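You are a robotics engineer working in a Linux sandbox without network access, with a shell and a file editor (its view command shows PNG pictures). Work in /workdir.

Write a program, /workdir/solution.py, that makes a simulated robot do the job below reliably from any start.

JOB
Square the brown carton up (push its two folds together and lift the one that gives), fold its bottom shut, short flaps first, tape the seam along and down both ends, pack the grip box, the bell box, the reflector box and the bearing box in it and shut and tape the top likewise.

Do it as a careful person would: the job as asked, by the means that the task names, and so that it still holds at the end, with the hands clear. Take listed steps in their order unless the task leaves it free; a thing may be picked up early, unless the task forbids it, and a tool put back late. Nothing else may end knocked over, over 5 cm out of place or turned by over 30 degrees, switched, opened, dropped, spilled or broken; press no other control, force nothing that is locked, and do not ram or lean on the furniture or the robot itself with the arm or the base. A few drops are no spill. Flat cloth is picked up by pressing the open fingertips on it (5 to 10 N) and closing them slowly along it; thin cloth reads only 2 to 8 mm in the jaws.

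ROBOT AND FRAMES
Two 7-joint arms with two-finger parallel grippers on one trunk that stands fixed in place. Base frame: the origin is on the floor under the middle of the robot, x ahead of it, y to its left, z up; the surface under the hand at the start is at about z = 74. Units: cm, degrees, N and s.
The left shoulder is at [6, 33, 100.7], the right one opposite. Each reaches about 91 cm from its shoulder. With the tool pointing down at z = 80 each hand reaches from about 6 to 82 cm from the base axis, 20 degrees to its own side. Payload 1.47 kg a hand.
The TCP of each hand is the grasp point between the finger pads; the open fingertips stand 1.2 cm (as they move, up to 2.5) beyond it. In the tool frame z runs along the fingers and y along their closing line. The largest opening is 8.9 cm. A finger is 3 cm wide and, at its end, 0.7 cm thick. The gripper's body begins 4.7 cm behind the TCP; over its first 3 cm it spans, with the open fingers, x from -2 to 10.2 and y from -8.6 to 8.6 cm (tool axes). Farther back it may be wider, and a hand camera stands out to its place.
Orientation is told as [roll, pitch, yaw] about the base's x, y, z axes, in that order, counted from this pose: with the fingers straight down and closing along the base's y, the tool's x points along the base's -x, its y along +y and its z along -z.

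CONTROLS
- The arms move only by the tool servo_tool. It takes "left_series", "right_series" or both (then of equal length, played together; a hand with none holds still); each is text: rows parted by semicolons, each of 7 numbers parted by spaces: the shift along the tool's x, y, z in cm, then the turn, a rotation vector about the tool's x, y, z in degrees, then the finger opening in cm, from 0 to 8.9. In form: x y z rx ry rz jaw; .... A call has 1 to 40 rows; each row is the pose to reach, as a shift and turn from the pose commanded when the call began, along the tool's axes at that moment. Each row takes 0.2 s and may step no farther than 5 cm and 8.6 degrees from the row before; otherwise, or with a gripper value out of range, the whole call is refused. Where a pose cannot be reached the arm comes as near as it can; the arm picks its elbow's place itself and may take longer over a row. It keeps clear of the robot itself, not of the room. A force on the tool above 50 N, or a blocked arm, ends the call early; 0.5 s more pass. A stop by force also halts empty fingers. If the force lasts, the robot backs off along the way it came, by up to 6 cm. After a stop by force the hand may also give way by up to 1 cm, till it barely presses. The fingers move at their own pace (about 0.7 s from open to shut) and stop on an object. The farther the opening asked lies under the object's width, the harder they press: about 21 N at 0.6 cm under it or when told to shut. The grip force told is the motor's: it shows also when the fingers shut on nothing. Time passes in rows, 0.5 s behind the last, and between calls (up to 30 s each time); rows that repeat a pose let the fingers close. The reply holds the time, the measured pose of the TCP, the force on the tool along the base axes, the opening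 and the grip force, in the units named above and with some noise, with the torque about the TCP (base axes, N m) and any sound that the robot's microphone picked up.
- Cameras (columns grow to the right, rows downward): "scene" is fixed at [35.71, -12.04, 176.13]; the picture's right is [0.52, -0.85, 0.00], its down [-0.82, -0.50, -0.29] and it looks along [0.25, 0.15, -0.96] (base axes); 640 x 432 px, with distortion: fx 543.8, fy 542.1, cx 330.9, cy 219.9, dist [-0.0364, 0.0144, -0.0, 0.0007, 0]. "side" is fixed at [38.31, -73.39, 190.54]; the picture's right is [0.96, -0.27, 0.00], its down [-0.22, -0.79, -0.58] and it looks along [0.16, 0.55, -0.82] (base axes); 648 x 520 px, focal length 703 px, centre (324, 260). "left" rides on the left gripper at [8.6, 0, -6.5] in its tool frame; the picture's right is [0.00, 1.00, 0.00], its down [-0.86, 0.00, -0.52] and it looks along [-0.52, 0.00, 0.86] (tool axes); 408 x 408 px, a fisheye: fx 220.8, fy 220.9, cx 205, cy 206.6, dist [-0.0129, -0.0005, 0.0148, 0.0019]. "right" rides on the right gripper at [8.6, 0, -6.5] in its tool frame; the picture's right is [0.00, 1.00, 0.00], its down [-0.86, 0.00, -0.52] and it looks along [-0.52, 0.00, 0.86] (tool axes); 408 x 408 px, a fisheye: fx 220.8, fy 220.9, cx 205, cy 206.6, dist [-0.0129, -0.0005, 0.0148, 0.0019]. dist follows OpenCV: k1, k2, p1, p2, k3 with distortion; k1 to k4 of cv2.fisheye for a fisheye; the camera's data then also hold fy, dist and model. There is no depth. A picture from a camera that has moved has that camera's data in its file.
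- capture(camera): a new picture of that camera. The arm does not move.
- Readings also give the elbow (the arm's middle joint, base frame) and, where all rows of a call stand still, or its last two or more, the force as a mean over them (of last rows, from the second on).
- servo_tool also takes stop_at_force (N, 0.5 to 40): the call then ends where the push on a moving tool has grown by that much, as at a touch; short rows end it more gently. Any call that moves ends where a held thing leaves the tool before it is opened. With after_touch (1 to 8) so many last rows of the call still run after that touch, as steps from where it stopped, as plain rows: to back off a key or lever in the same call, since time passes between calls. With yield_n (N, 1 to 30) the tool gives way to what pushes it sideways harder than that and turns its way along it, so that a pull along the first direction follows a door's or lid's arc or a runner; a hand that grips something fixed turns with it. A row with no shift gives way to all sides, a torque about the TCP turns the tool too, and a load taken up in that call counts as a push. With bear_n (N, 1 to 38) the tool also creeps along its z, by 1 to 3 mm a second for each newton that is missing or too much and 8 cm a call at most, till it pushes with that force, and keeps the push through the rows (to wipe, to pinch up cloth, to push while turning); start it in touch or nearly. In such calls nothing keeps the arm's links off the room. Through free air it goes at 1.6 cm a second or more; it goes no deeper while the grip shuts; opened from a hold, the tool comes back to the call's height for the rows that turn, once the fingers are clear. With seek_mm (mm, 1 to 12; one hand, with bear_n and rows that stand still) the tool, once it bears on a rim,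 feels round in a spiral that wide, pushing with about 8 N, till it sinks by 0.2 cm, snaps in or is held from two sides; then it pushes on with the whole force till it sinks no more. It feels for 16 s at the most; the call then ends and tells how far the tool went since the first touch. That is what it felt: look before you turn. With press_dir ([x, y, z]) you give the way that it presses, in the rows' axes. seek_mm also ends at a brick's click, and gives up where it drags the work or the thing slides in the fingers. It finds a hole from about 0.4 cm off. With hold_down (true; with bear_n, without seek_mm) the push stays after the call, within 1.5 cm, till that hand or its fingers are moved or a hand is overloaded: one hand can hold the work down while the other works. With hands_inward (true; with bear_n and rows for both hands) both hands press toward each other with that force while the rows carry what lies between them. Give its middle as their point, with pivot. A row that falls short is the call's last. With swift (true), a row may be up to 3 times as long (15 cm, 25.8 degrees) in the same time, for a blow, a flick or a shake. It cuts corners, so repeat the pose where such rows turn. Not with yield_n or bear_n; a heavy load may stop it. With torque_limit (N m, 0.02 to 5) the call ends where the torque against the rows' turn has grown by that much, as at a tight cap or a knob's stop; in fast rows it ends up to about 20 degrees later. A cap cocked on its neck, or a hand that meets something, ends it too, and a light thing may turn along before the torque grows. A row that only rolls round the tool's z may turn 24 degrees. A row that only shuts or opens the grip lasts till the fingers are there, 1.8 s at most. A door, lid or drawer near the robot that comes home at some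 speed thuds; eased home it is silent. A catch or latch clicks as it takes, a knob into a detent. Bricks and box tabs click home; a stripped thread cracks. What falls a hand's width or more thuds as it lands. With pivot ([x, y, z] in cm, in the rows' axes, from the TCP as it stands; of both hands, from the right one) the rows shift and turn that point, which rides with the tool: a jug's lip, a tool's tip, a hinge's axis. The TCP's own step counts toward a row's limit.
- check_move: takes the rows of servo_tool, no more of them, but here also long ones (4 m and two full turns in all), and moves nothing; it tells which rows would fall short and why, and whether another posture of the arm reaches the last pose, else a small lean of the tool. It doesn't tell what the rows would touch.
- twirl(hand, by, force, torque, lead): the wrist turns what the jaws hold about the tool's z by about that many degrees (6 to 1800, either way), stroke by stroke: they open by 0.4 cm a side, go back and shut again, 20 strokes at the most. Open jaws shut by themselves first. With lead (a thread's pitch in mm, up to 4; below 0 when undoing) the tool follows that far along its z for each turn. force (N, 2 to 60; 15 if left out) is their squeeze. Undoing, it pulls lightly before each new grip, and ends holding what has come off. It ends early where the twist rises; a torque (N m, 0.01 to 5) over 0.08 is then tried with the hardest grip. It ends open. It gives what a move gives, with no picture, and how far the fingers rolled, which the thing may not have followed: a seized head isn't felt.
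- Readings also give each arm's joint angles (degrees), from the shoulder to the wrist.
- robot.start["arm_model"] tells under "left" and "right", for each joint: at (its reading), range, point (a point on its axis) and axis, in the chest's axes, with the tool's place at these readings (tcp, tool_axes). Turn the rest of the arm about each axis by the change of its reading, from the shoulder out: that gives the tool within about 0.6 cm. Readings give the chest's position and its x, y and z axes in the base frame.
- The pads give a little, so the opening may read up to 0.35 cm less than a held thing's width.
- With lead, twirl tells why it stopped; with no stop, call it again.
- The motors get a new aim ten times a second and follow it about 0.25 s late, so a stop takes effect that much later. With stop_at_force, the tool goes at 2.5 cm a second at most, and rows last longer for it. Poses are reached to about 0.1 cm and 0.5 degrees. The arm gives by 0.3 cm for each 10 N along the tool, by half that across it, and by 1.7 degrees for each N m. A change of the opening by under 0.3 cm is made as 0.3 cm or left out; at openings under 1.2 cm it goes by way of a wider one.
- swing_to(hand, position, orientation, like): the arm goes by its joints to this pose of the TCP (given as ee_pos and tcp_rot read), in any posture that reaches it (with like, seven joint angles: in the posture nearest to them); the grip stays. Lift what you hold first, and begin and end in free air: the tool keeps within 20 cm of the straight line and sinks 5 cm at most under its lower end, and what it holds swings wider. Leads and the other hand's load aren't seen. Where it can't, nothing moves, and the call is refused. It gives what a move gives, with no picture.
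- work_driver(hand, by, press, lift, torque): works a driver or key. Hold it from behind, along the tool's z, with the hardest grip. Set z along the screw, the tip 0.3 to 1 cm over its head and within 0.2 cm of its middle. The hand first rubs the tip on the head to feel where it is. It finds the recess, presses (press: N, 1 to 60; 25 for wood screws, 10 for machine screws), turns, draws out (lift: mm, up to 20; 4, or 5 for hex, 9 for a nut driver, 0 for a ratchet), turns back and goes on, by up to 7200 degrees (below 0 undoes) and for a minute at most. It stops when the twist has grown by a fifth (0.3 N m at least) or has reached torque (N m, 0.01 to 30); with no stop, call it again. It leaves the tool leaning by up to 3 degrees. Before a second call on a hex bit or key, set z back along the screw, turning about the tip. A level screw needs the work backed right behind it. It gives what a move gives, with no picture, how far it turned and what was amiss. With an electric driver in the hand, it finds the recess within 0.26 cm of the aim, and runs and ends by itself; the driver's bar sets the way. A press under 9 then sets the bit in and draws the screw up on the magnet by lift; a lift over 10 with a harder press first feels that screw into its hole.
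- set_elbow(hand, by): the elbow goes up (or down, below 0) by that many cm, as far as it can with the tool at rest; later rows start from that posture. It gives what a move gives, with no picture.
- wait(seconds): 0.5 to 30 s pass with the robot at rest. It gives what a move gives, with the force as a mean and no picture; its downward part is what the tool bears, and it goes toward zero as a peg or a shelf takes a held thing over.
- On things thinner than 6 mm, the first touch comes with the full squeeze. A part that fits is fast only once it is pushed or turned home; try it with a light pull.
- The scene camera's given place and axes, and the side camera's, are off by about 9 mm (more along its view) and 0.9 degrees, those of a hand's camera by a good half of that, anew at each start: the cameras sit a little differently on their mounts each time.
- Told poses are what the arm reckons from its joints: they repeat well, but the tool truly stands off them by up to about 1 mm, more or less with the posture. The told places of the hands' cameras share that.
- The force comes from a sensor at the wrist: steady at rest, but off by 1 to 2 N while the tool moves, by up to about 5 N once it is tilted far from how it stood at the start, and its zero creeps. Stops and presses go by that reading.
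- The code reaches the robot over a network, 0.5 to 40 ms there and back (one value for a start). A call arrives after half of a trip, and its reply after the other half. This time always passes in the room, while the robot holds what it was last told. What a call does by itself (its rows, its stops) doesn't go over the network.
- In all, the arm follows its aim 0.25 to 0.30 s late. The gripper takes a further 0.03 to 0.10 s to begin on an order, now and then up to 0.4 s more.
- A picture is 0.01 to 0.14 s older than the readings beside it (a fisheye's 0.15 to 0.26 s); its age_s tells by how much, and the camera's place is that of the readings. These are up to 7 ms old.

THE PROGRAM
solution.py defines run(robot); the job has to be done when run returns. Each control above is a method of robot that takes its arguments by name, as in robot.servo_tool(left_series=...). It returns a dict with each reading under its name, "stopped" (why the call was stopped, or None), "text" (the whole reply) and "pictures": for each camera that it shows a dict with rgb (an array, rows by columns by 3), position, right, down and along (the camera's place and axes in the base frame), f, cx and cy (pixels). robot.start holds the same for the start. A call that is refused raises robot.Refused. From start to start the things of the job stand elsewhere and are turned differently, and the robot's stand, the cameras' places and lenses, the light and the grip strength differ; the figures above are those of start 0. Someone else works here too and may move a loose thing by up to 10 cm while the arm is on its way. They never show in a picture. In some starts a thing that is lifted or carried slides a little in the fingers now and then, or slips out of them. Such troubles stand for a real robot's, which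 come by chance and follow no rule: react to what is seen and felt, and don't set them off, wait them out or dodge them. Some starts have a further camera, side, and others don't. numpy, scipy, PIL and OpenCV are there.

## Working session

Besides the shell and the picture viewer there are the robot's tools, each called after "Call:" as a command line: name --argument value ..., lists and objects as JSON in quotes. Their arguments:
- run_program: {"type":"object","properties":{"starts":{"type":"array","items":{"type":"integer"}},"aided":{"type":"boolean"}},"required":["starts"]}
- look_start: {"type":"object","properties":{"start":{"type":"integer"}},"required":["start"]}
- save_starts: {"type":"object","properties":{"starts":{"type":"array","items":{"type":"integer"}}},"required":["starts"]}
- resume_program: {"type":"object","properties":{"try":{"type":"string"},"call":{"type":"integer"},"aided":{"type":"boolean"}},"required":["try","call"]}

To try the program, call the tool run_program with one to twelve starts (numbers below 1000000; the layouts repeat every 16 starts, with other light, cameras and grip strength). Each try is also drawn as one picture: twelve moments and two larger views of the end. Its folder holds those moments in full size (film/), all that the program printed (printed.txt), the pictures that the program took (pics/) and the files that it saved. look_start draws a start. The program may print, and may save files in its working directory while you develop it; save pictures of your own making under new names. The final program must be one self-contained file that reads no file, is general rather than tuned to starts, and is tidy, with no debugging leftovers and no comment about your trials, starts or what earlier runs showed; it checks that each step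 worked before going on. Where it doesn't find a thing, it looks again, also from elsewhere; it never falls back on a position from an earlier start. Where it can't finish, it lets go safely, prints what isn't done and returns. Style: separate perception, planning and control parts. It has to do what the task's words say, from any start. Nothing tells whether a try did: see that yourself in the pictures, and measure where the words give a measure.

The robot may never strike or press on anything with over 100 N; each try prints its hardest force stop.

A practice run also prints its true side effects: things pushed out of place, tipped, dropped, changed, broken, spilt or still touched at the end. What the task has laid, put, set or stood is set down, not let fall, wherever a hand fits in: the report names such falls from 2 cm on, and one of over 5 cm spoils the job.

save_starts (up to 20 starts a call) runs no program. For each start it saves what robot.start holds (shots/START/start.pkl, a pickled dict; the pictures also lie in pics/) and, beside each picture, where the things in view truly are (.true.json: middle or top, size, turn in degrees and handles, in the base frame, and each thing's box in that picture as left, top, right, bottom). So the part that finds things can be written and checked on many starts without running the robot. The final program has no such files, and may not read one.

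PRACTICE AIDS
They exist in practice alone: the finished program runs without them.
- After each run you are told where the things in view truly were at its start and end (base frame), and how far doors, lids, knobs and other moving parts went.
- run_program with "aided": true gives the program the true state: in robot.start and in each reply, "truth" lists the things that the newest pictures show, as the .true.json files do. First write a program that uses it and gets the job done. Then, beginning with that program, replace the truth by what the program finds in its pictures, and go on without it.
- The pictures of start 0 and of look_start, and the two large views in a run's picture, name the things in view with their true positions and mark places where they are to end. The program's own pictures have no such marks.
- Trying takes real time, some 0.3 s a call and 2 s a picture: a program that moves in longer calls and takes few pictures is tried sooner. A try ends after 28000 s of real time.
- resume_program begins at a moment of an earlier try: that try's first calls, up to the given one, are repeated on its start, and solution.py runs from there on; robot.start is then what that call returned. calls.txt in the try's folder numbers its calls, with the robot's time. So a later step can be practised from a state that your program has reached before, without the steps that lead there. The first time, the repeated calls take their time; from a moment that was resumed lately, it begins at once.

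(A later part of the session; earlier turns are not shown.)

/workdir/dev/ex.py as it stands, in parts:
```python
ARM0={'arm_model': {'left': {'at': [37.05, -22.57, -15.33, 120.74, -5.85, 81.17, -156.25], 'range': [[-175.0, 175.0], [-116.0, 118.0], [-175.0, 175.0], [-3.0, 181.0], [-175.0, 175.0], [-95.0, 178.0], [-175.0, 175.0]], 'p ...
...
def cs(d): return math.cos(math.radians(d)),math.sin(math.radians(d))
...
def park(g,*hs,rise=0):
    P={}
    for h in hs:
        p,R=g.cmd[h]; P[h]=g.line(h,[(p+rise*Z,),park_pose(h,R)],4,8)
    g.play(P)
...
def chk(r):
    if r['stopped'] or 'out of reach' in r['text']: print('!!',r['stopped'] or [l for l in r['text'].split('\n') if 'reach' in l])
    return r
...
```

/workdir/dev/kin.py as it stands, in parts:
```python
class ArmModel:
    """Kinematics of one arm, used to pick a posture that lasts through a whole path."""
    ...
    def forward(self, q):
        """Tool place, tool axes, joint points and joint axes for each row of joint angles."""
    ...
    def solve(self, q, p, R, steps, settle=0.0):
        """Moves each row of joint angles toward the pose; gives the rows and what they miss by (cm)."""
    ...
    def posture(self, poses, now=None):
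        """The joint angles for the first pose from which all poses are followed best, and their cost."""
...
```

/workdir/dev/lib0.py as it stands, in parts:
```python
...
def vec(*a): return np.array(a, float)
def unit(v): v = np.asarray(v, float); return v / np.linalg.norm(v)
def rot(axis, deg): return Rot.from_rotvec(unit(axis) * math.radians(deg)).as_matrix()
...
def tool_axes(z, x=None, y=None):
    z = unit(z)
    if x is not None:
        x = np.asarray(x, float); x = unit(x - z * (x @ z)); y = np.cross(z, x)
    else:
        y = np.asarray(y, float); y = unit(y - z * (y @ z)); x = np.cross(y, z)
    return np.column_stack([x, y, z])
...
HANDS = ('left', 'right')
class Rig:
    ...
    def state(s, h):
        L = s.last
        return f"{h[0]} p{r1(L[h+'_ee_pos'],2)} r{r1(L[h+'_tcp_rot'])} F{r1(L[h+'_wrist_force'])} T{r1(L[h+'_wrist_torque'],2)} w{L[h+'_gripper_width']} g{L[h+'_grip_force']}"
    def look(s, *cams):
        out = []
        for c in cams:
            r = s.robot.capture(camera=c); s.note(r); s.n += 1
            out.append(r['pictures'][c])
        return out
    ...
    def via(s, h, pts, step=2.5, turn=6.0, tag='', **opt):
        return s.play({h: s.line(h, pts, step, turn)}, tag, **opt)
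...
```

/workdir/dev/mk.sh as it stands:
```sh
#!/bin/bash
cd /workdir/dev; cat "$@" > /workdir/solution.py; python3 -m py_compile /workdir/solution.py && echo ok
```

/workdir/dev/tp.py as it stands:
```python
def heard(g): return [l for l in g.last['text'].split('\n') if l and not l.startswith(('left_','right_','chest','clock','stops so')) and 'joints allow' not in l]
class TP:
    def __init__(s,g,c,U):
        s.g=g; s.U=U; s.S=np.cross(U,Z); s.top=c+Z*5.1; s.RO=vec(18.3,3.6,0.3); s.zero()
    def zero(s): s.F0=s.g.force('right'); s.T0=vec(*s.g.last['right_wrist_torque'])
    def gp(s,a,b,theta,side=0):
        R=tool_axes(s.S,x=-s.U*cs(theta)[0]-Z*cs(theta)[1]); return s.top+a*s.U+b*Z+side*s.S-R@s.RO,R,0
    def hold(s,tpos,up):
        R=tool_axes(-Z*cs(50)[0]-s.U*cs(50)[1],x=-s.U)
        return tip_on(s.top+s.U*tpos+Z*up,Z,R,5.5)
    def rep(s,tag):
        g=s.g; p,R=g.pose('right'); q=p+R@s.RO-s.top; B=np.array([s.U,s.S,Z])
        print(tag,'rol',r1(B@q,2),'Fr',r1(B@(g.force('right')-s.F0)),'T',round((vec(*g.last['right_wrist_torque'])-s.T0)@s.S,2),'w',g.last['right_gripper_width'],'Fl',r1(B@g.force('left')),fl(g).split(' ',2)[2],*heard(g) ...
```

Call:
resume_program --try "022_start14" --call 174 --aided true

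```text
start 14: the program ran to its end; ended at 334 s after 18 calls; force stops 0; side effects: carton back bottom is still touched; carton front bottom is still touched; tape gun is still touched; picture: runs/024_start14/film.png
truly, at the start (base frame, cm): grip box middle [65.0, 16.5, 75.9], turned -90.0 degrees; brown carton inside top [54.2, -13.0, 81.3], turned -90.0 degrees; bell box middle [52.0, 16.5, 76.4], turned -90.0 degrees; reflector box middle [52.0, 7.2, 75.7], turned -90.0 degrees; bearing box middle [64.5, 7.2, 75.9], turned -90.0 degrees; brown carton front bottom flap middle [50.1, -13.0, 74.2], turned to 0.0 degrees (shut 90.0, open 0.0); brown carton left bottom flap middle [50.5, -10.0, 74.8], turned to 0.0 degrees (shut 90.0, open 0.0); brown carton back bottom flap middle [50.1, -27.0, 75.1], turned to 0.0 degrees (shut 90.0, open 0.0); brown carton left wall middle [58.5, -10.0, 74.8], turned to 2.0 degrees (shut 90.0, open 0.0); brown carton right bottom flap middle [50.5, -30.0, 74.4], turned to -0.0 degrees (shut 90.0, open 0.0); brown carton back wall middle [58.5, -27.0, 75.1], turned to 178.0 degrees (shut 90.0, open 0.0); brown carton right wall middle [58.5, -30.0, 74.4], turned to 2.0 degrees (shut 90.0, open 0.0); brown carton left top flap middle [66.4, -10.0, 74.8], turned to 0.0 degrees (shut 90.0, open 0.0); brown carton front top flap middle [66.8, -13.0, 74.2], turned to 0.0 degrees (shut 90.0, open 0.0); brown carton back top flap middle [66.8, -27.0, 75.1], turned to 0.0 degrees (shut 90.0, open 0.0); black spares tray middle [59.5, 12.0, 74.7], turned -90.0 degrees
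truly, at the end (base frame, cm): brown carton middle [55.5, -27.2, 85.9], turned -23.0 degrees; grip box middle [65.0, 16.5, 75.9], turned -90.0 degrees; brown carton inside top [58.2, -20.6, 90.1], turned -23.0 degrees; bell box middle [52.0, 16.5, 76.4], turned -90.0 degrees; reflector box middle [52.0, 7.2, 75.7], turned -90.0 degrees; bearing box middle [64.5, 7.2, 75.9], turned -90.0 degrees; brown carton left bottom flap middle [52.2, -18.1, 90.3], turned to 90.0 degrees (shut 90.0, open 0.0); brown carton front bottom flap middle [56.9, -23.9, 90.7], turned to 90.3 degrees (shut 90.0, open 0.0); brown carton back bottom flap middle [59.8, -17.3, 90.7], turned to 90.3 degrees (shut 90.0, open 0.0); red tape gun middle [72.6, -26.6, 103.6], turned -4.0 degrees; brown carton left wall middle [48.9, -16.7, 85.9], turned to 89.4 degrees (shut 90.0, open 0.0); brown carton back wall middle [61.1, -14.0, 85.9], turned to 90.6 degrees (shut 90.0, open 0.0); brown carton right bottom flap middle [64.5, -23.1, 89.7], turned to 100.0 degrees (shut 90.0, open 0.0); brown carton left top flap middle [48.9, -16.7, 77.9], turned to 0.0 degrees (shut 90.0, open 0.0); brown carton right wall middle [67.7, -24.5, 85.9], turned to 89.4 degrees (shut 90.0, open 0.0); brown carton front top flap middle [55.5, -27.1, 77.5], turned to 1.1 degrees (shut 90.0, open 0.0)
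truly, parts that move: brown carton front bottom flap turns from 90 (shut) to 0 (open) degrees: 0 at the start, 0 to 90.3 on the way, 90.3 at the end; brown carton left bottom flap turns from 90 (shut) to 0 (open) degrees: 0 at the start, 0 to 90 on the way, 90 at the end; brown carton back bottom flap turns from 90 (shut) to 0 (open) degrees: 0 at the start, 0 to 90.3 on the way, 90.3 at the end; brown carton left wall turns from 90 (shut) to 0 (open) degrees: 2 at the start, 2 to 89.4 on the way, 89.4 at the end; brown carton right bottom flap turns from 90 (shut) to 0 (open) degrees: -0 at the start, -0 to 100 on the way, 100 at the end; brown carton back wall turns from 90 (shut) to 0 (open) degrees: 178 at the start, 90.6 to 178 on the way, 90.6 at the end; brown carton right wall turns from 90 (shut) to 0 (open) degrees: 2 at the start, 2 to 89.4 on the way, 89.4 at the end; brown carton left top flap turns from 90 (shut) to 0 (open) degrees: 0 at the start, 0 to 0 on the way, 0 at the end
left rol [-13.55, -0.02, 3.96] Fr [0.0, 0.0, 0.0] T 0.0 w 2.2 Fl [2.9, 0.9, 15.7] FB=90 BB=90 LW=89 FT=1 [58.2, -20.6, 90.1]-23.0
in -11.0 rol [-11.22, -0.02, -6.49] Fr [-2.2, 0.0, 0.0] T -0.37 w 2.2 Fl [3.0, 0.9, 15.6] FB=90 BB=90 LW=89 FT=1 [58.2, -20.6, 90.1]-23.0
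  up -5.7 rol [-11.23, -0.03, -5.66] Fr [-1.7, -0.0, -0.3] T -0.32 w 2.2 Fl [2.8, 1.0, 15.5] FB=90 BB=90 LW=89 FT=1 [58.2, -20.6, 90.1]-23.0
in -10.9 rol [-11.18, -0.01, -5.71] Fr [-2.4, -0.1, 0.1] T -0.46 w 2.2 Fl [2.8, 1.1, 15.7] FB=90 BB=90 LW=89 FT=1 [58.2, -20.6, 90.1]-23.0
  up -4.9 rol [-11.19, -0.03, -4.9] Fr [-2.0, -0.1, -0.4] T -0.37 w 2.2 Fl [2.8, 1.0, 15.6] FB=90 BB=90 LW=89 FT=1 [58.2, -20.6, 90.1]-23.0
in -10.8 rol [-11.17, -0.04, -4.88] Fr [-2.5, 0.1, -0.4] T -0.48 w 2.2 Fl [2.7, 1.2, 15.6] FB=90 BB=90 LW=89 FT=1 [58.2, -20.6, 90.1]-23.0
  up -4.1 rol [-11.15, -0.06, -4.13] Fr [-2.5, -0.1, -0.5] T -0.5 w 2.2 Fl [2.7, 1.2, 15.7] FB=90 BB=90 LW=89 FT=1 [58.2, -20.6, 90.1]-23.0
in -10.7 rol [-11.16, -0.04, -4.06] Fr [-2.8, -0.2, -0.3] T -0.58 w 2.2 Fl [2.7, 1.0, 15.6] FB=90 BB=90 LW=89 FT=1 [58.2, -20.6, 90.1]-23.0
  up -3.3 rol [-11.13, -0.02, -3.34] Fr [-3.2, -0.3, -0.3] T -0.53 w 2.2 Fl [2.8, 1.1, 15.5] FB=90 BB=90 LW=89 FT=1 [58.2, -20.6, 90.1]-23.0
in -10.6 rol [-11.1, -0.02, -3.3] Fr [-3.7, -0.1, 0.0] T -0.62 w 2.2 Fl [2.9, 0.9, 15.6] FB=90 BB=90 LW=89 FT=1 [58.2, -20.6, 90.1]-23.0
  up -2.5 rol [-11.07, -0.03, -2.48] Fr [-3.4, 0.0, -0.6] T -0.61 w 2.2 Fl [2.8, 0.9, 15.7] FB=90 BB=90 LW=89 FT=1 [58.2, -20.6, 90.1]-23.0
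in -10.4 rol [-11.0, -0.08, -2.44] Fr [-4.3, 0.1, 0.2] T -0.74 w 2.24 Fl [2.8, 1.0, 15.7] FB=90 BB=90 LW=89 FT=1 [58.2, -20.6, 90.1]-23.0 heard: rip
  up -1.7 rol [-10.94, -0.1, -1.76] Fr [-4.2, 0.1, -0.4] T -0.76 w 2.24 Fl [2.9, 1.0, 15.7] FB=90 BB=90 LW=89 FT=1 [58.2, -20.6, 90.1]-23.0 heard: rip
```

View /tmp/m.png

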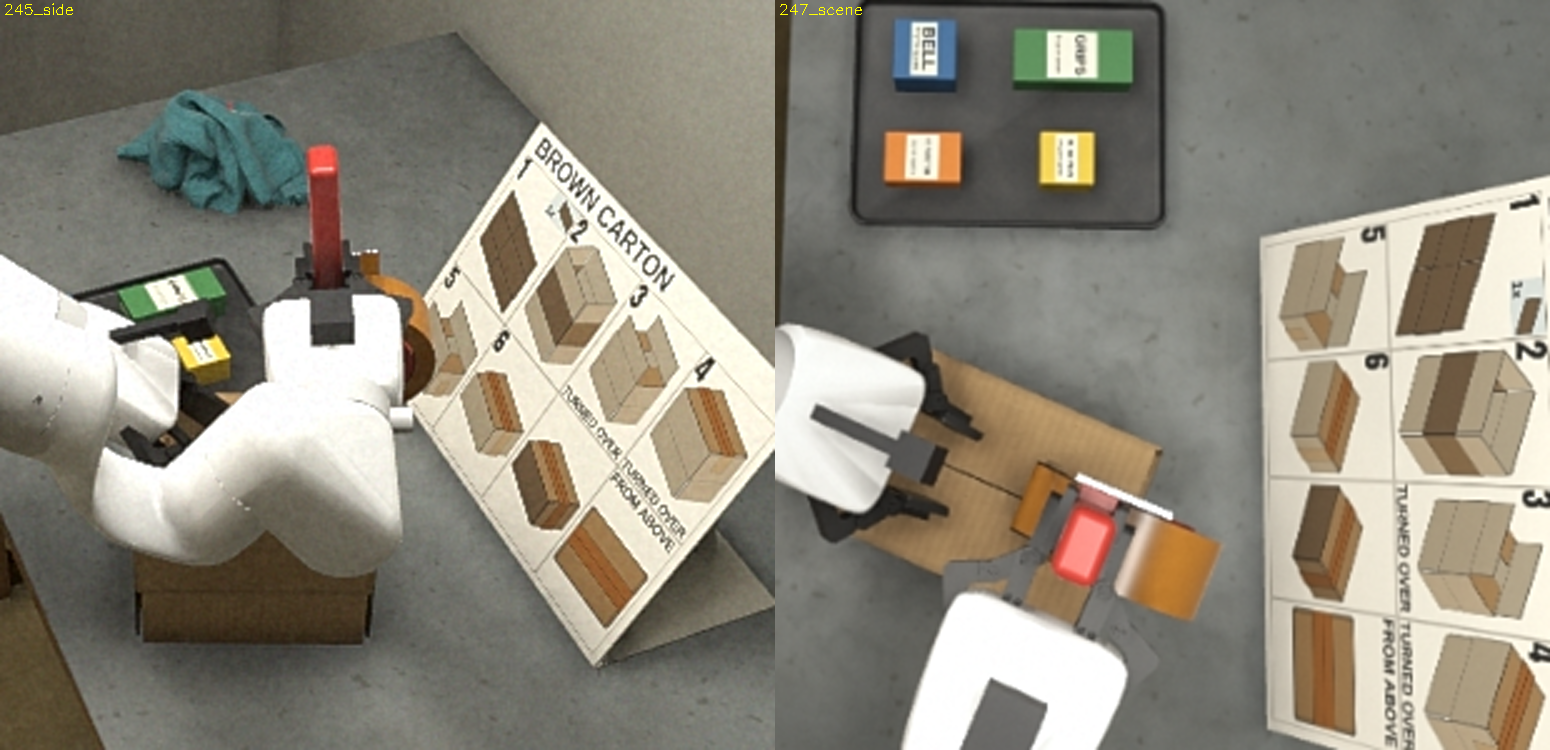

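```bash
cd /workdir/dev
sed -i 's/s.RO=vec(18.3,3.6,0.3)/s.RO=vec(18.1,3.3,0.3)/' tp.py
cat > e15.py <<'EOF'
def run(robot):
    g = Rig(robot); g.verbose=False
    T=TP(g,vec(58.3,-20.58,85.9),unit(vec(-0.92,0.39,0))); gp,hold,rep=T.gp,T.hold,T.rep
    g.cmd['left']=hold(3,-0.6)[:2]; g.cmd['right']=gp(-13.8,4.2,88)[:2]; g.jaw={'left':5.5,'right':0}
    g.look('scene','side')
    chk(g.via('left',[hold(3,-1.6)]*3,step=0.5)); rep('left')
    chk(g.via('right',[gp(-13.5,-5,88)]*3,step=1.5)); T.zero()
    for a in (-10.8,-10.5,-10.2,-9.9,-10.3):
        chk(g.via('right',[gp(a,-5,88)]*3,step=0.5)); rep('in %.1f'%a)
    for b in (-3,-1):
        chk(g.via('right',[gp(-10.3,b,88)]*2,step=0.5)); rep('  up %.1f'%b)
    for a,b in ((-10.3,-0.5),(-10.2,0),(-10.1,0.4),(-10,0.7),(-9.7,0.85),(-9,0.9),(-7,0.9)):
        chk(g.via('right',[gp(a,b,88)]*2,step=0.5)); rep('corner %.1f %.1f'%(a,b))
    for a,b in ((-6.5,1.15),(-5,1.15),(-3.5,1.15),(-3,0.9)):
        chk(g.via('right',[gp(a,b,88)]*2,step=0.5)); rep('top %.1f %.1f'%(a,b))
    chk(g.via('left',[hold(3,1),hold(12,6)],step=1.5)); park(g,'left',rise=6); rep('left off')
    for a,b,th in ((-1,0.9,70),(1,0.9,55),(3,0.9,45),(5,0.9,45),(7,0.9,45),(8.5,0.9,45)):
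        chk(g.via('right',[gp(a,b,th)]*2,step=0.7,turn=3)); rep('top %.1f %.1f %d'%(a,b,th))
    print(g.last['right_joint angles'])
    g.look('side','scene')
EOF
./mk.sh lib0.py kin.py ex.py tp.py e15.py
```

```text
ok
```

Call:
resume_program --try "022_start14" --call 174 --aided true

```text
start 14: the program ran to its end; ended at 362 s after 33 calls; force stops 0; side effects: tape gun is still touched; picture: runs/025_start14/film.png
truly, at the start (base frame, cm): grip box middle [65.0, 16.5, 75.9], turned -90.0 degrees; brown carton inside top [54.2, -13.0, 81.3], turned -90.0 degrees; bell box middle [52.0, 16.5, 76.4], turned -90.0 degrees; reflector box middle [52.0, 7.2, 75.7], turned -90.0 degrees; bearing box middle [64.5, 7.2, 75.9], turned -90.0 degrees; brown carton front bottom flap middle [50.1, -13.0, 74.2], turned to 0.0 degrees (shut 90.0, open 0.0); brown carton left bottom flap middle [50.5, -10.0, 74.8], turned to 0.0 degrees (shut 90.0, open 0.0); brown carton back bottom flap middle [50.1, -27.0, 75.1], turned to 0.0 degrees (shut 90.0, open 0.0); brown carton left wall middle [58.5, -10.0, 74.8], turned to 2.0 degrees (shut 90.0, open 0.0); brown carton right bottom flap middle [50.5, -30.0, 74.4], turned to -0.0 degrees (shut 90.0, open 0.0); brown carton back wall middle [58.5, -27.0, 75.1], turned to 178.0 degrees (shut 90.0, open 0.0); brown carton right wall middle [58.5, -30.0, 74.4], turned to 2.0 degrees (shut 90.0, open 0.0); brown carton left top flap middle [66.4, -10.0, 74.8], turned to 0.0 degrees (shut 90.0, open 0.0); brown carton front top flap middle [66.8, -13.0, 74.2], turned to 0.0 degrees (shut 90.0, open 0.0); brown carton back top flap middle [66.8, -27.0, 75.1], turned to 0.0 degrees (shut 90.0, open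 0.0); black spares tray middle [59.5, 12.0, 74.7], turned -90.0 degrees
truly, at the end (base frame, cm): brown carton middle [55.5, -27.2, 85.9], turned -23.0 degrees; grip box middle [65.0, 16.5, 75.9], turned -90.0 degrees; brown carton inside top [58.2, -20.6, 90.1], turned -23.0 degrees; bell box middle [52.0, 16.5, 76.4], turned -90.0 degrees; reflector box middle [52.0, 7.2, 75.7], turned -90.0 degrees; bearing box middle [64.5, 7.2, 75.9], turned -90.0 degrees; red tape gun middle [44.8, -14.9, 105.6], turned -24.0 degrees; brown carton left bottom flap middle [52.2, -18.1, 90.3], turned to 90.0 degrees (shut 90.0, open 0.0); brown carton left wall middle [48.9, -16.7, 85.9], turned to 89.4 degrees (shut 90.0, open 0.0); brown carton front bottom flap middle [56.9, -23.9, 90.7], turned to 90.3 degrees (shut 90.0, open 0.0); brown carton back bottom flap middle [59.8, -17.3, 90.7], turned to 90.3 degrees (shut 90.0, open 0.0); brown carton back wall middle [61.1, -14.0, 85.9], turned to 90.6 degrees (shut 90.0, open 0.0); brown carton left top flap middle [48.9, -16.7, 77.9], turned to 0.0 degrees (shut 90.0, open 0.0); brown carton right bottom flap middle [64.5, -23.1, 89.7], turned to 99.9 degrees (shut 90.0, open 0.0); brown carton front top flap middle [55.5, -27.1, 77.5], turned to 1.1 degrees (shut 90.0, open 0.0); brown carton right wall middle [67.7, -24.5, 85.9], turned to 89.4 degrees (shut 90.0, open 0.0)
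truly, parts that move: brown carton front bottom flap turns from 90 (shut) to 0 (open) degrees: 0 at the start, 0 to 90.4 on the way, 90.3 at the end; brown carton left bottom flap turns from 90 (shut) to 0 (open) degrees: 0 at the start, 0 to 91.2 on the way, 90 at the end; brown carton back bottom flap turns from 90 (shut) to 0 (open) degrees: 0 at the start, 0 to 90.4 on the way, 90.3 at the end; brown carton left wall turns from 90 (shut) to 0 (open) degrees: 2 at the start, 2 to 89.4 on the way, 89.4 at the end; brown carton right bottom flap turns from 90 (shut) to 0 (open) degrees: -0 at the start, -0 to 100 on the way, 99.9 at the end; brown carton back wall turns from 90 (shut) to 0 (open) degrees: 178 at the start, 90.6 to 178 on the way, 90.6 at the end; brown carton right wall turns from 90 (shut) to 0 (open) degrees: 2 at the start, 2 to 89.4 on the way, 89.4 at the end; brown carton left top flap turns from 90 (shut) to 0 (open) degrees: 0 at the start, 0 to 0 on the way, 0 at the end
.12] Fr [-3.4, -0.2, 0.6] T -0.59 w 2.29 Fl [3.0, 1.1, 15.5] FB=90 BB=90 LW=89 FT=1 [58.2, -20.6, 90.1]-23.0 heard: rip
corner -10.1 0.4 rol [-10.54, -0.04, 0.6] Fr [-2.8, -0.2, 3.4] T -0.47 w 2.29 Fl [2.5, 1.1, 15.4] FB=90 BB=90 LW=89 FT=1 [58.2, -20.6, 90.1]-23.0 heard: rip
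corner -10.0 0.7 rol [-10.44, -0.02, 0.81] Fr [-3.0, -0.1, 2.2] T -0.47 w 2.24 Fl [2.5, 0.9, 15.4] FB=90 BB=90 LW=89 FT=1 [58.2, -20.6, 90.1]-23.0
corner -9.7 0.8 rol [-10.22, -0.0, 1.03] Fr [-3.7, -0.1, 2.8] T -0.59 w 2.24 Fl [2.6, 1.0, 15.5] FB=90 BB=90 LW=89 FT=1 [58.2, -20.6, 90.1]-23.0
corner -9.0 0.9 rol [-9.08, 0.13, 1.32] Fr [-1.1, 0.2, 7.2] T 0.01 w 2.2 Fl [2.2, 0.7, 15.2] FB=90 BB=90 LW=89 FT=1 [58.2, -20.6, 90.1]-23.0
corner -7.0 0.9 rol [-7.11, 0.1, 1.31] Fr [-0.9, 0.0, 7.8] T 0.02 w 2.2 Fl [2.3, 0.9, 15.1] FB=90 BB=90 LW=89 FT=1 [58.2, -20.6, 90.1]-23.0 heard: rip
top -6.5 1.1 rol [-6.53, 0.03, 1.3] Fr [-0.8, 0.4, 6.1] T 0.04 w 2.2 Fl [2.2, 0.8, 15.2] FB=90 BB=90 LW=89 FT=1 [58.2, -20.6, 90.1]-23.0 heard: rip
top -5.0 1.1 rol [-4.99, -0.01, 1.28] Fr [-1.0, -0.0, 6.9] T 0.02 w 2.2 Fl [2.1, 0.8, 15.2] FB=90 BB=90 LW=89 FT=1 [58.2, -20.6, 90.1]-23.0
top -3.5 1.1 rol [-3.5, -0.01, 1.3] Fr [-1.0, -0.2, 7.1] T 0.01 w 2.2 Fl [2.3, 1.0, 15.1] FB=90 BB=90 LW=89 FT=1 [58.2, -20.6, 90.1]-23.0 heard: rip
top -3.0 0.9 rol [-3.16, 0.02, 1.3] Fr [-1.2, 0.1, 10.0] T 0.03 w 2.2 Fl [2.3, 0.8, 15.0] FB=90 BB=90 LW=89 FT=1 [58.2, -20.6, 90.1]-23.0 heard: rip
left off rol [-3.1, 0.0, 1.33] Fr [-0.1, 0.3, 0.2] T 0.01 w 2.2 Fl [-0.1, 0.2, -0.3] FB=90 BB=90 LW=89 FT=1 [58.2, -20.6, 90.1]-23.0
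top -1.0 0.9 70 rol [-1.21, 0.09, 1.28] Fr [-0.7, -0.3, 4.5] T -0.16 w 2.2 Fl [-0.0, 0.2, -0.4] FB=90 BB=90 LW=89 FT=1 [58.2, -20.6, 90.1]-23.0 heard: rip
top 1.0 0.9 55 rol [0.91, 0.09, 1.24] Fr [-0.4, 0.1, 1.6] T -0.05 w 2.2 Fl [-0.1, 0.2, -0.4] FB=90 BB=90 LW=89 FT=1 [58.2, -20.6, 90.1]-23.0 heard: rip
top 3.0 0.9 45 rol [2.89, -0.04, 1.21] Fr [-0.2, 0.4, 2.4] T -0.1 w 2.2 Fl [-0.1, 0.3, -0.5] FB=90 BB=90 LW=89 FT=1 [58.2, -20.6, 90.1]-23.0
top 5.0 0.9 45 rol [4.87, -0.02, 1.21] Fr [0.1, -0.2, 3.0] T -0.11 w 2.2 Fl [-0.1, 0.0, -0.4] FB=90 BB=90 LW=89 FT=1 [58.2, -20.6, 90.1]-23.0
top 7.0 0.9 45 rol [6.91, -0.01, 1.19] Fr [0.2, 0.1, 2.2] T -0.09 w 2.2 Fl [-0.1, 0.2, -0.4] FB=90 BB=90 LW=89 FT=1 [58.2, -20.6, 90.1]-23.0
top 8.5 0.9 45 rol [8.36, -0.06, 1.19] Fr [-0.6, -0.3, 2.4] T -0.14 w 2.2 Fl [-0.1, 0.1, -0.4] FB=90 BB=90 LW=89 FT=1 [58.2, -20.6, 90.1]-23.0
[-27.2, -35.7, 21.3, 163.0, 107.7, 87.1, 6.6]
```

```bash
cd /workdir; cut -c1-170 runs/025_start14/printed.txt | head -12; cd dev; python mont.py 025 side,scene 2,3 2 2.5 230,150,540,420
```

```text
left rol [-13.85, -0.02, 4.18] Fr [0.0, 0.0, 0.0] T 0.0 w 2.2 Fl [2.9, 0.9, 15.7] FB=90 BB=90 LW=89 FT=1 [58.2, -20.6, 90.1]-23.0
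in -10.8 rol [-11.4, -0.12, -4.94] Fr [-3.7, -0.1, -0.1] T -0.63 w 2.2 Fl [2.9, 0.9, 15.5] FB=90 BB=90 LW=89 FT=1 [58.2, -20.6, 90.1]-23.0
in -10.5 rol [-11.26, -0.15, -4.89] Fr [-4.0, -0.2, -0.3] T -0.77 w 2.24 Fl [3.0, 1.2, 15.7] FB=90 BB=90 LW=89 FT=1 [58.2, -20.6, 90.1]-23.0
in -10.2 rol [-11.0, -0.16, -4.98] Fr [-5.0, -0.2, 0.2] T -0.85 w 2.29 Fl [3.1, 1.1, 15.6] FB=90 BB=90 LW=89 FT=1 [58.2, -20.6, 90.1]-23.0
in -9.9 rol [-10.74, -0.19, -4.9] Fr [-4.9, -0.1, -0.3] T -0.88 w 2.31 Fl [3.0, 0.9, 15.6] FB=90 BB=90 LW=89 FT=1 [58.2, -20.6, 90.1]-23.0
in -10.3 rol [-10.75, -0.12, -4.99] Fr [-3.0, -0.1, 0.2] T -0.53 w 2.31 Fl [2.9, 1.0, 15.5] FB=90 BB=90 LW=89 FT=1 [58.2, -20.6, 90.1]-23.0
  up -3.0 rol [-10.81, -0.15, -2.99] Fr [-3.1, 0.0, -0.5] T -0.58 w 2.31 Fl [2.8, 1.1, 15.5] FB=90 BB=90 LW=89 FT=1 [58.2, -20.6, 90.1]-23.0
  up -1.0 rol [-10.8, -0.1, -0.96] Fr [-3.2, 0.1, -0.4] T -0.56 w 2.29 Fl [3.0, 1.0, 15.6] FB=90 BB=90 LW=89 FT=1 [58.2, -20.6, 90.1]-23.0
corner -10.3 -0.5 rol [-10.84, -0.13, -0.47] Fr [-3.9, 0.0, -0.4] T -0.63 w 2.29 Fl [3.0, 1.1, 15.5] FB=90 BB=90 LW=89 FT=1 [58.2, -20.6, 90.1]-23.0
corner -10.2 0.0 rol [-10.73, -0.03, 0.12] Fr [-3.4, -0.2, 0.6] T -0.59 w 2.29 Fl [3.0, 1.1, 15.5] FB=90 BB=90 LW=89 FT=1 [58.2, -20.6, 90.1]-23.0 heard: rip
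corner -10.1 0.4 rol [-10.54, -0.04, 0.6] Fr [-2.8, -0.2, 3.4] T -0.47 w 2.29 Fl [2.5, 1.1, 15.4] FB=90 BB=90 LW=89 FT=1 [58.2, -20.6, 90.1]-23.0 heard: rip
corner -10.0 0.7 rol [-10.44, -0.02, 0.81] Fr [-3.0, -0.1, 2.2] T -0.47 w 2.24 Fl [2.5, 0.9, 15.4] FB=90 BB=90 LW=89 FT=1 [58.2, -20.6, 90.1]-23.0
['217_side.png', '249_side.png'] (675, 1550, 3)
```

View /tmp/m.png

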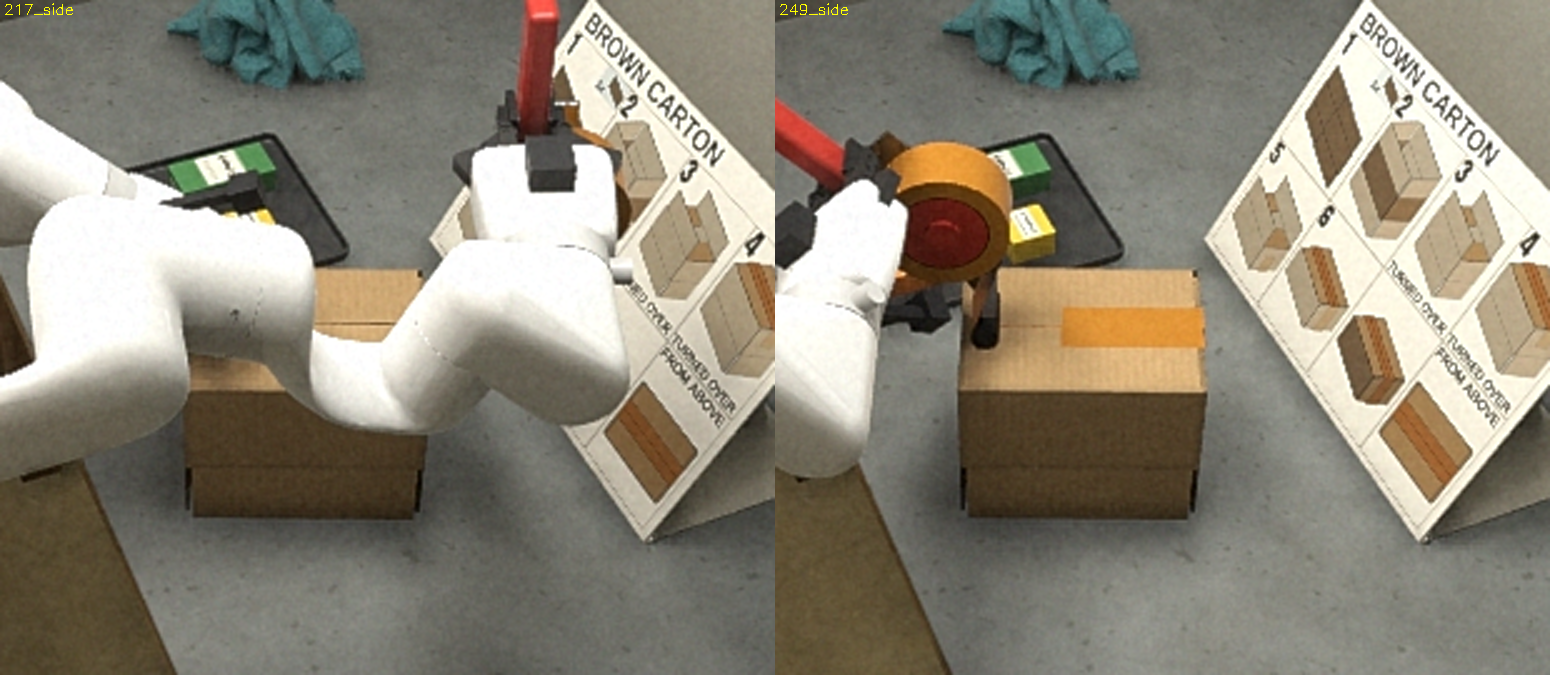

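```bash
cd /workdir/dev
cat > /tmp/k1.py <<'EOF'
exec(open('/workdir/dev/lib0.py').read()); exec(open('/workdir/dev/kin.py').read()); exec(open('/workdir/dev/ex.py').read())
K={h:ArmModel(ARM0['arm_model'][h],vec(0,0,100.69),np.eye(3)) for h in HANDS}
RO=vec(18.1,3.3,0.3)
def path(c,psi,zt):
    U=rot(Z,psi)@Y; S=np.cross(U,Z); top=vec(c[0],c[1],zt)
    def gp(a,b,th):
        R=tool_axes(S,x=-U*cs(th)[0]-Z*cs(th)[1]); return top+a*U+b*Z-R@RO,R
    return [gp(-14,6,110),gp(-13,0,125),gp(-11.5,-4,140),gp(-11.5,0,130),gp(-10.5,1,115),gp(-9,1,100),gp(-5,1,85),gp(0,1,70),gp(5,1,60),gp(10,1,45),gp(11,0.5,30),gp(11.5,0,15),gp(11.5,-4,10)]
for psi in (-10,0,15,30):
  for xc in (56,62,68):
    o=[]
    for yc in (-28,-20,-12,-4):
        P=path((xc,yc),psi,84.7); k=K['right']; q,c=k.posture(P)
        qq=np.radians(q)[None]; Q=[]
        for p,R in P: qq,m=k.solve(qq,p,R,9,0.1); Q.append(np.degrees(qq[0]))
        Q=np.array(Q); o.append(f"miss {k.debug[2]:.1f} q4 {Q[:,3].min():.0f}-{Q[:,3].max():.0f} q6 {Q[:,5].min():.0f}..{Q[:,5].max():.0f}")
    print(psi,xc,' | '.join(o))
P=path((62,-15),10,84.7); q,c=K['right'].posture(P); qq=np.radians(q)[None]
for p,R in P: qq,m=K['right'].solve(qq,p,R,9,0.1); print(np.degrees(qq[0]).round(), K['right'].forward(qq)[2][0][[3,5]].round().tolist())
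EOF
python /tmp/k1.py; python /tmp/lay.py
```

```text
-10 56 miss 14.1 q4 86-161 q6 -95..-53 | miss 12.2 q4 98-165 q6 37..82 | miss 0.0 q4 79-166 q6 38..81 | miss 0.0 q4 48-165 q6 46..81
-10 62 miss 8.7 q4 65-150 q6 -29..76 | miss 0.0 q4 90-152 q6 -93..19 | miss 0.0 q4 66-155 q6 42..75 | miss 1.0 q4 12-156 q6 -63..60
-10 68 miss 8.0 q4 94-137 q6 -85..3 | miss 6.7 q4 74-141 q6 40..70 | miss 0.0 q4 50-143 q6 -71..34 | miss 4.2 q4 9-145 q6 -55..55
0 56 miss 2.3 q4 125-155 q6 5..76 | miss 10.1 q4 79-158 q6 -26..82 | miss 4.9 q4 98-158 q6 -95..18 | miss 0.0 q4 78-158 q6 -88..28
0 62 miss 8.6 q4 91-146 q6 -11..91 | miss 4.6 q4 105-146 q6 19..86 | miss 0.0 q4 88-146 q6 -89..17 | miss 1.3 q4 62-146 q6 41..72
0 68 miss 4.5 q4 84-133 q6 -73..-43 | miss 6.4 q4 54-133 q6 -70..-57 | miss 6.0 q4 78-134 q6 -83..12 | miss 0.5 q4 41-133 q6 40..66
15 56 miss 8.3 q4 99-159 q6 -14..101 | miss 1.1 q4 113-153 q6 -1..75 | miss 9.0 q4 89-151 q6 -15..90 | miss 5.7 q4 101-146 q6 22..88
15 62 miss 6.4 q4 113-147 q6 -92..-9 | miss 5.5 q4 107-143 q6 -85..-29 | miss 6.7 q4 87-139 q6 -77..-45 | miss 6.2 q4 52-134 q6 -71..-58
15 68 miss 0.3 q4 100-135 q6 -84..-5 | miss 1.2 q4 98-131 q6 -77..-24 | miss 2.3 q4 77-126 q6 -69..-39 | miss 2.8 q4 35-121 q6 -64..-51
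30 56 miss 2.9 q4 111-166 q6 20..117 | miss 7.9 q4 84-159 q6 -23..94 | miss 6.6 q4 120-150 q6 -93..-15 | miss 4.7 q4 103-141 q6 -84..-33
30 62 miss 1.9 q4 97-156 q6 31..109 | miss 1.4 q4 104-147 q6 -95..4 | miss 0.4 q4 106-139 q6 -87..-9 | miss 1.2 q4 98-131 q6 -78..-25
30 68 miss 2.7 q4 80-146 q6 41..100 | miss 0.0 q4 90-136 q6 -89..6 | miss 0.1 q4 92-128 q6 -81..-2 | miss 0.4 q4 90-119 q6 -71..-15
[  70.  108. -100.  140. -175.   78.  130.] [[21.0, -8.0, 93.0], [40.0, -35.0, 104.0]]
[  68.   97.  -86.  138. -173.   80.  127.] [[22.0, -8.0, 97.0], [41.0, -38.0, 97.0]]
[  61.   84.  -74.  135. -171.   84.  124.] [[25.0, -10.0, 102.0], [41.0, -39.0, 92.0]]
[  68.   84.  -83.  138. -175.   81.  121.] [[22.0, -8.0, 103.0], [41.0, -37.0, 98.0]]
[  78.   92.  -90.  141. -175.   73.  116.] [[17.0, -6.0, 100.0], [40.0, -33.0, 101.0]]
[  87.   99.  -94.  142. -175.   64.  111.] [[13.0, -4.0, 96.0], [39.0, -27.0, 102.0]]
[ 100.  100.  -95.  140. -175.   50.   99.] [[6.0, -4.0, 96.0], [37.0, -19.0, 102.0]]
[ 110.   84.  -93.  131. -175.   31.   68.] [[1.0, -4.0, 104.0], [35.0, -9.0, 104.0]]
[ 114.   80.  -91.  121. -175.   17.   46.] [[-1.0, -5.0, 106.0], [34.0, -1.0, 105.0]]
[ 113.   88.  -90.  105. -175.    2.   38.] [[-0.0, -4.0, 102.0], [33.0, 8.0, 102.0]]
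[ 110.   96.  -89.   95. -175.   -6.   31.] [[1.0, -4.0, 98.0], [32.0, 13.0, 97.0]]
[ 107.  103.  -89.   85. -175.  -12.   23.] [[2.0, -4.0, 94.0], [31.0, 16.0, 92.0]]
[ 105.  111.  -89.   79. -175.  -16.   26.] [[4.0, -5.0, 90.0], [31.0, 16.0, 85.0]]
0 A [63.1 -5.2] C [ 64.9 -39.1] yaw 3.0 gun ([62.0, -46.3], 7.0) tray [57.8, 21.1] 177.0 [] ['black spares tray', 'red tape gun']
1 A [62.8 -7.6] C [ 59.3 -41.4] yaw -6.0 gun None tray [60.3, 10.6] 91.0 [] ['black spares tray']
2 A [61.6  5.2] C [ 72.1 -27.1] yaw 18.0 gun None tray [61.9, 27.5] 3.0 [] ['black spares tray']
3 A [57.6  0.3] C [ 56.5 -33.6] yaw -2.0 gun None tray [60.8, 18.8] -98.0 [] ['black spares tray', 'teal painting t-shirt']
4 A [65.6 -7.8] C [ 67.4 -41.7] yaw 3.0 gun None tray [71.4, 13.3] -83.0 [] ['black spares tray', 'teal painting t-shirt']
5 A [62.1  3.7] C [ 66.3 -30. ] yaw 7.0 gun ([59.6, -38.9], 22.0) tray [58.3, 22.8] -108.0 [] ['black spares tray', 'red tape gun']
6 A [60.2 -9.3] C [ 62.6 -43.2] yaw 4.0 gun None tray [59.6, 10.1] -4.0 [] ['black spares tray']
7 A [ 76.4 -14.1] C [ 57.3 -42.3] yaw -34.0 gun None tray [68.5, 6.4] -77.0 [] ['black spares tray']
8 A [72.1  2.7] C [ 56.6 -27.6] yaw -27.0 gun None tray [61.3, 26.5] -94.0 [] ['black spares tray']
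9 A [58.8 -5.6] C [ 63.5 -39.3] yaw 8.0 gun ([62.6, -54.9], 26.0) tray [57.0, 10.9] -95.0 [] ['black spares tray', 'red tape gun']
10 A [54.6 -5.4] C [ 69.5 -36. ] yaw 26.0 gun None tray [63.8, 13.0] 95.0 [] ['black spares tray']
11 A [68.7  5.2] C [ 59.3 -27.5] yaw -16.0 gun None tray [66.6, 31.3] 0.0 [] ['black spares tray']
12 A [59.5 -4.7] C [ 55.3 -38.4] yaw -7.0 gun ([66.1, -50.4], -13.0) tray [68.5, 11.3] 90.0 [] ['red tape gun', 'black spares tray']
13 A [61.   7.3] C [ 69.2 -25.6] yaw 14.0 gun ([65.5, -43.2], 9.0) tray [65.3, 23.4] -94.0 [] ['red tape gun', 'black spares tray']
14 A [58.5 -3. ] C [ 58.5 -37. ] yaw 0.0 gun None tray [59.5, 12.0] -90.0 [] ['black spares tray']
15 A [61.5 -8.1] C [ 53.9 -41.3] yaw -13.0 gun None tray [59.5, 12.5] -2.0 [] ['black spares tray']
```

```bash
cd /workdir/dev
cat > e15.py <<'EOF'
def run(robot):
    g = Rig(robot); g.verbose=False
    T=TP(g,vec(58.3,-20.58,85.9),unit(vec(-0.92,0.39,0))); gp,hold,rep=T.gp,T.hold,T.rep
    g.cmd['left']=hold(3,-0.6)[:2]; g.cmd['right']=gp(-13.8,4.2,88)[:2]; g.jaw={'left':5.5,'right':0}
    for j in (1.6,1.2,0.8,0.4,0.1,0):
        g.via('right',[(None,None,j)]*5); print(j,g.state('right'),heard(g))
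EOF
./mk.sh lib0.py kin.py ex.py tp.py e15.py
```

```text
ok
```

Call:
resume_program --try "022_start14" --call 174 --aided false

```text
start 14: the program ran to its end; ended at 324 s after 6 calls; force stops 0; side effects: carton back bottom is still touched; carton front bottom is still touched; tape gun is still touched; picture: runs/026_start14/film.png
truly, at the start (base frame, cm): grip box middle [65.0, 16.5, 75.9], turned -90.0 degrees; brown carton inside top [54.2, -13.0, 81.3], turned -90.0 degrees; bell box middle [52.0, 16.5, 76.4], turned -90.0 degrees; reflector box middle [52.0, 7.2, 75.7], turned -90.0 degrees; bearing box middle [64.5, 7.2, 75.9], turned -90.0 degrees; brown carton front bottom flap middle [50.1, -13.0, 74.2], turned to 0.0 degrees (shut 90.0, open 0.0); brown carton left bottom flap middle [50.5, -10.0, 74.8], turned to 0.0 degrees (shut 90.0, open 0.0); brown carton back bottom flap middle [50.1, -27.0, 75.1], turned to 0.0 degrees (shut 90.0, open 0.0); brown carton left wall middle [58.5, -10.0, 74.8], turned to 2.0 degrees (shut 90.0, open 0.0); brown carton right bottom flap middle [50.5, -30.0, 74.4], turned to -0.0 degrees (shut 90.0, open 0.0); brown carton back wall middle [58.5, -27.0, 75.1], turned to 178.0 degrees (shut 90.0, open 0.0); brown carton right wall middle [58.5, -30.0, 74.4], turned to 2.0 degrees (shut 90.0, open 0.0); brown carton left top flap middle [66.4, -10.0, 74.8], turned to 0.0 degrees (shut 90.0, open 0.0); brown carton front top flap middle [66.8, -13.0, 74.2], turned to 0.0 degrees (shut 90.0, open 0.0); brown carton back top flap middle [66.8, -27.0, 75.1], turned to 0.0 degrees (shut 90.0, open 0.0); black spares tray middle [59.5, 12.0, 74.7], turned -90.0 degrees
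truly, at the end (base frame, cm): brown carton middle [55.5, -27.2, 85.9], turned -23.0 degrees; grip box middle [65.0, 16.5, 75.9], turned -90.0 degrees; brown carton inside top [58.2, -20.5, 90.1], turned -23.0 degrees; bell box middle [52.0, 16.5, 76.4], turned -90.0 degrees; reflector box middle [52.0, 7.2, 75.7], turned -90.0 degrees; bearing box middle [64.5, 7.2, 75.9], turned -90.0 degrees; brown carton left bottom flap middle [52.2, -18.1, 90.4], turned to 89.4 degrees (shut 90.0, open 0.0); brown carton front bottom flap middle [56.9, -23.9, 91.0], turned to 85.7 degrees (shut 90.0, open 0.0); brown carton back bottom flap middle [59.8, -17.2, 90.9], turned to 86.2 degrees (shut 90.0, open 0.0); red tape gun middle [75.2, -27.6, 109.3], turned 8.0 degrees; brown carton left wall middle [48.9, -16.6, 85.9], turned to 89.3 degrees (shut 90.0, open 0.0); brown carton back wall middle [61.1, -14.0, 85.9], turned to 90.7 degrees (shut 90.0, open 0.0); brown carton right bottom flap middle [64.5, -23.1, 89.7], turned to 100.0 degrees (shut 90.0, open 0.0); brown carton right wall middle [67.7, -24.5, 85.9], turned to 89.3 degrees (shut 90.0, open 0.0); brown carton left top flap middle [48.9, -16.6, 77.9], turned to 0.0 degrees (shut 90.0, open 0.0); brown carton front top flap middle [55.5, -27.1, 77.5], turned to 0.9 degrees (shut 90.0, open 0.0)
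truly, parts that move: brown carton front bottom flap turns from 90 (shut) to 0 (open) degrees: 0 at the start, 0 to 85.7 on the way, 85.7 at the end; brown carton left bottom flap turns from 90 (shut) to 0 (open) degrees: 0 at the start, 0 to 89.4 on the way, 89.4 at the end; brown carton back bottom flap turns from 90 (shut) to 0 (open) degrees: 0 at the start, 0 to 86.2 on the way, 86.2 at the end; brown carton left wall turns from 90 (shut) to 0 (open) degrees: 2 at the start, 2 to 89.3 on the way, 89.3 at the end; brown carton right bottom flap turns from 90 (shut) to 0 (open) degrees: -0 at the start, -0 to 100 on the way, 100 at the end; brown carton back wall turns from 90 (shut) to 0 (open) degrees: 178 at the start, 90.7 to 178 on the way, 90.7 at the end; brown carton right wall turns from 90 (shut) to 0 (open) degrees: 2 at the start, 2 to 89.3 on the way, 89.3 at the end; brown carton left top flap turns from 90 (shut) to 0 (open) degrees: 0 at the start, 0 to 0 on the way, 0 at the end
1.6 r p[73.35, -27.26, 113.4] r[-85.4, -88.0, 152.5] F[-1.0, 2.0, -4.6] T[0.15, 0.02, -0.25] w2.2 g11.5 []
1.2 r p[73.35, -27.26, 113.42] r[-83.6, -88.1, 150.8] F[-1.1, 2.3, -4.5] T[0.15, 0.03, -0.27] w2.2 g19.8 []
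0.8 r p[73.35, -27.26, 113.42] r[-83.6, -88.1, 150.8] F[-1.2, 2.0, -4.5] T[0.15, 0.03, -0.27] w2.2 g20.1 []
0.4 r p[73.35, -27.26, 113.42] r[-83.6, -88.1, 150.8] F[-1.2, 2.0, -4.5] T[0.14, 0.03, -0.28] w2.2 g20.0 []
0.1 r p[73.35, -27.26, 113.42] r[-83.6, -88.1, 150.7] F[-1.0, 2.0, -4.5] T[0.14, 0.03, -0.25] w2.2 g19.7 []
0 r p[73.35, -27.26, 113.42] r[-83.6, -88.1, 150.8] F[-1.2, 2.0, -4.6] T[0.15, 0.02, -0.27] w2.2 g19.3 []
```

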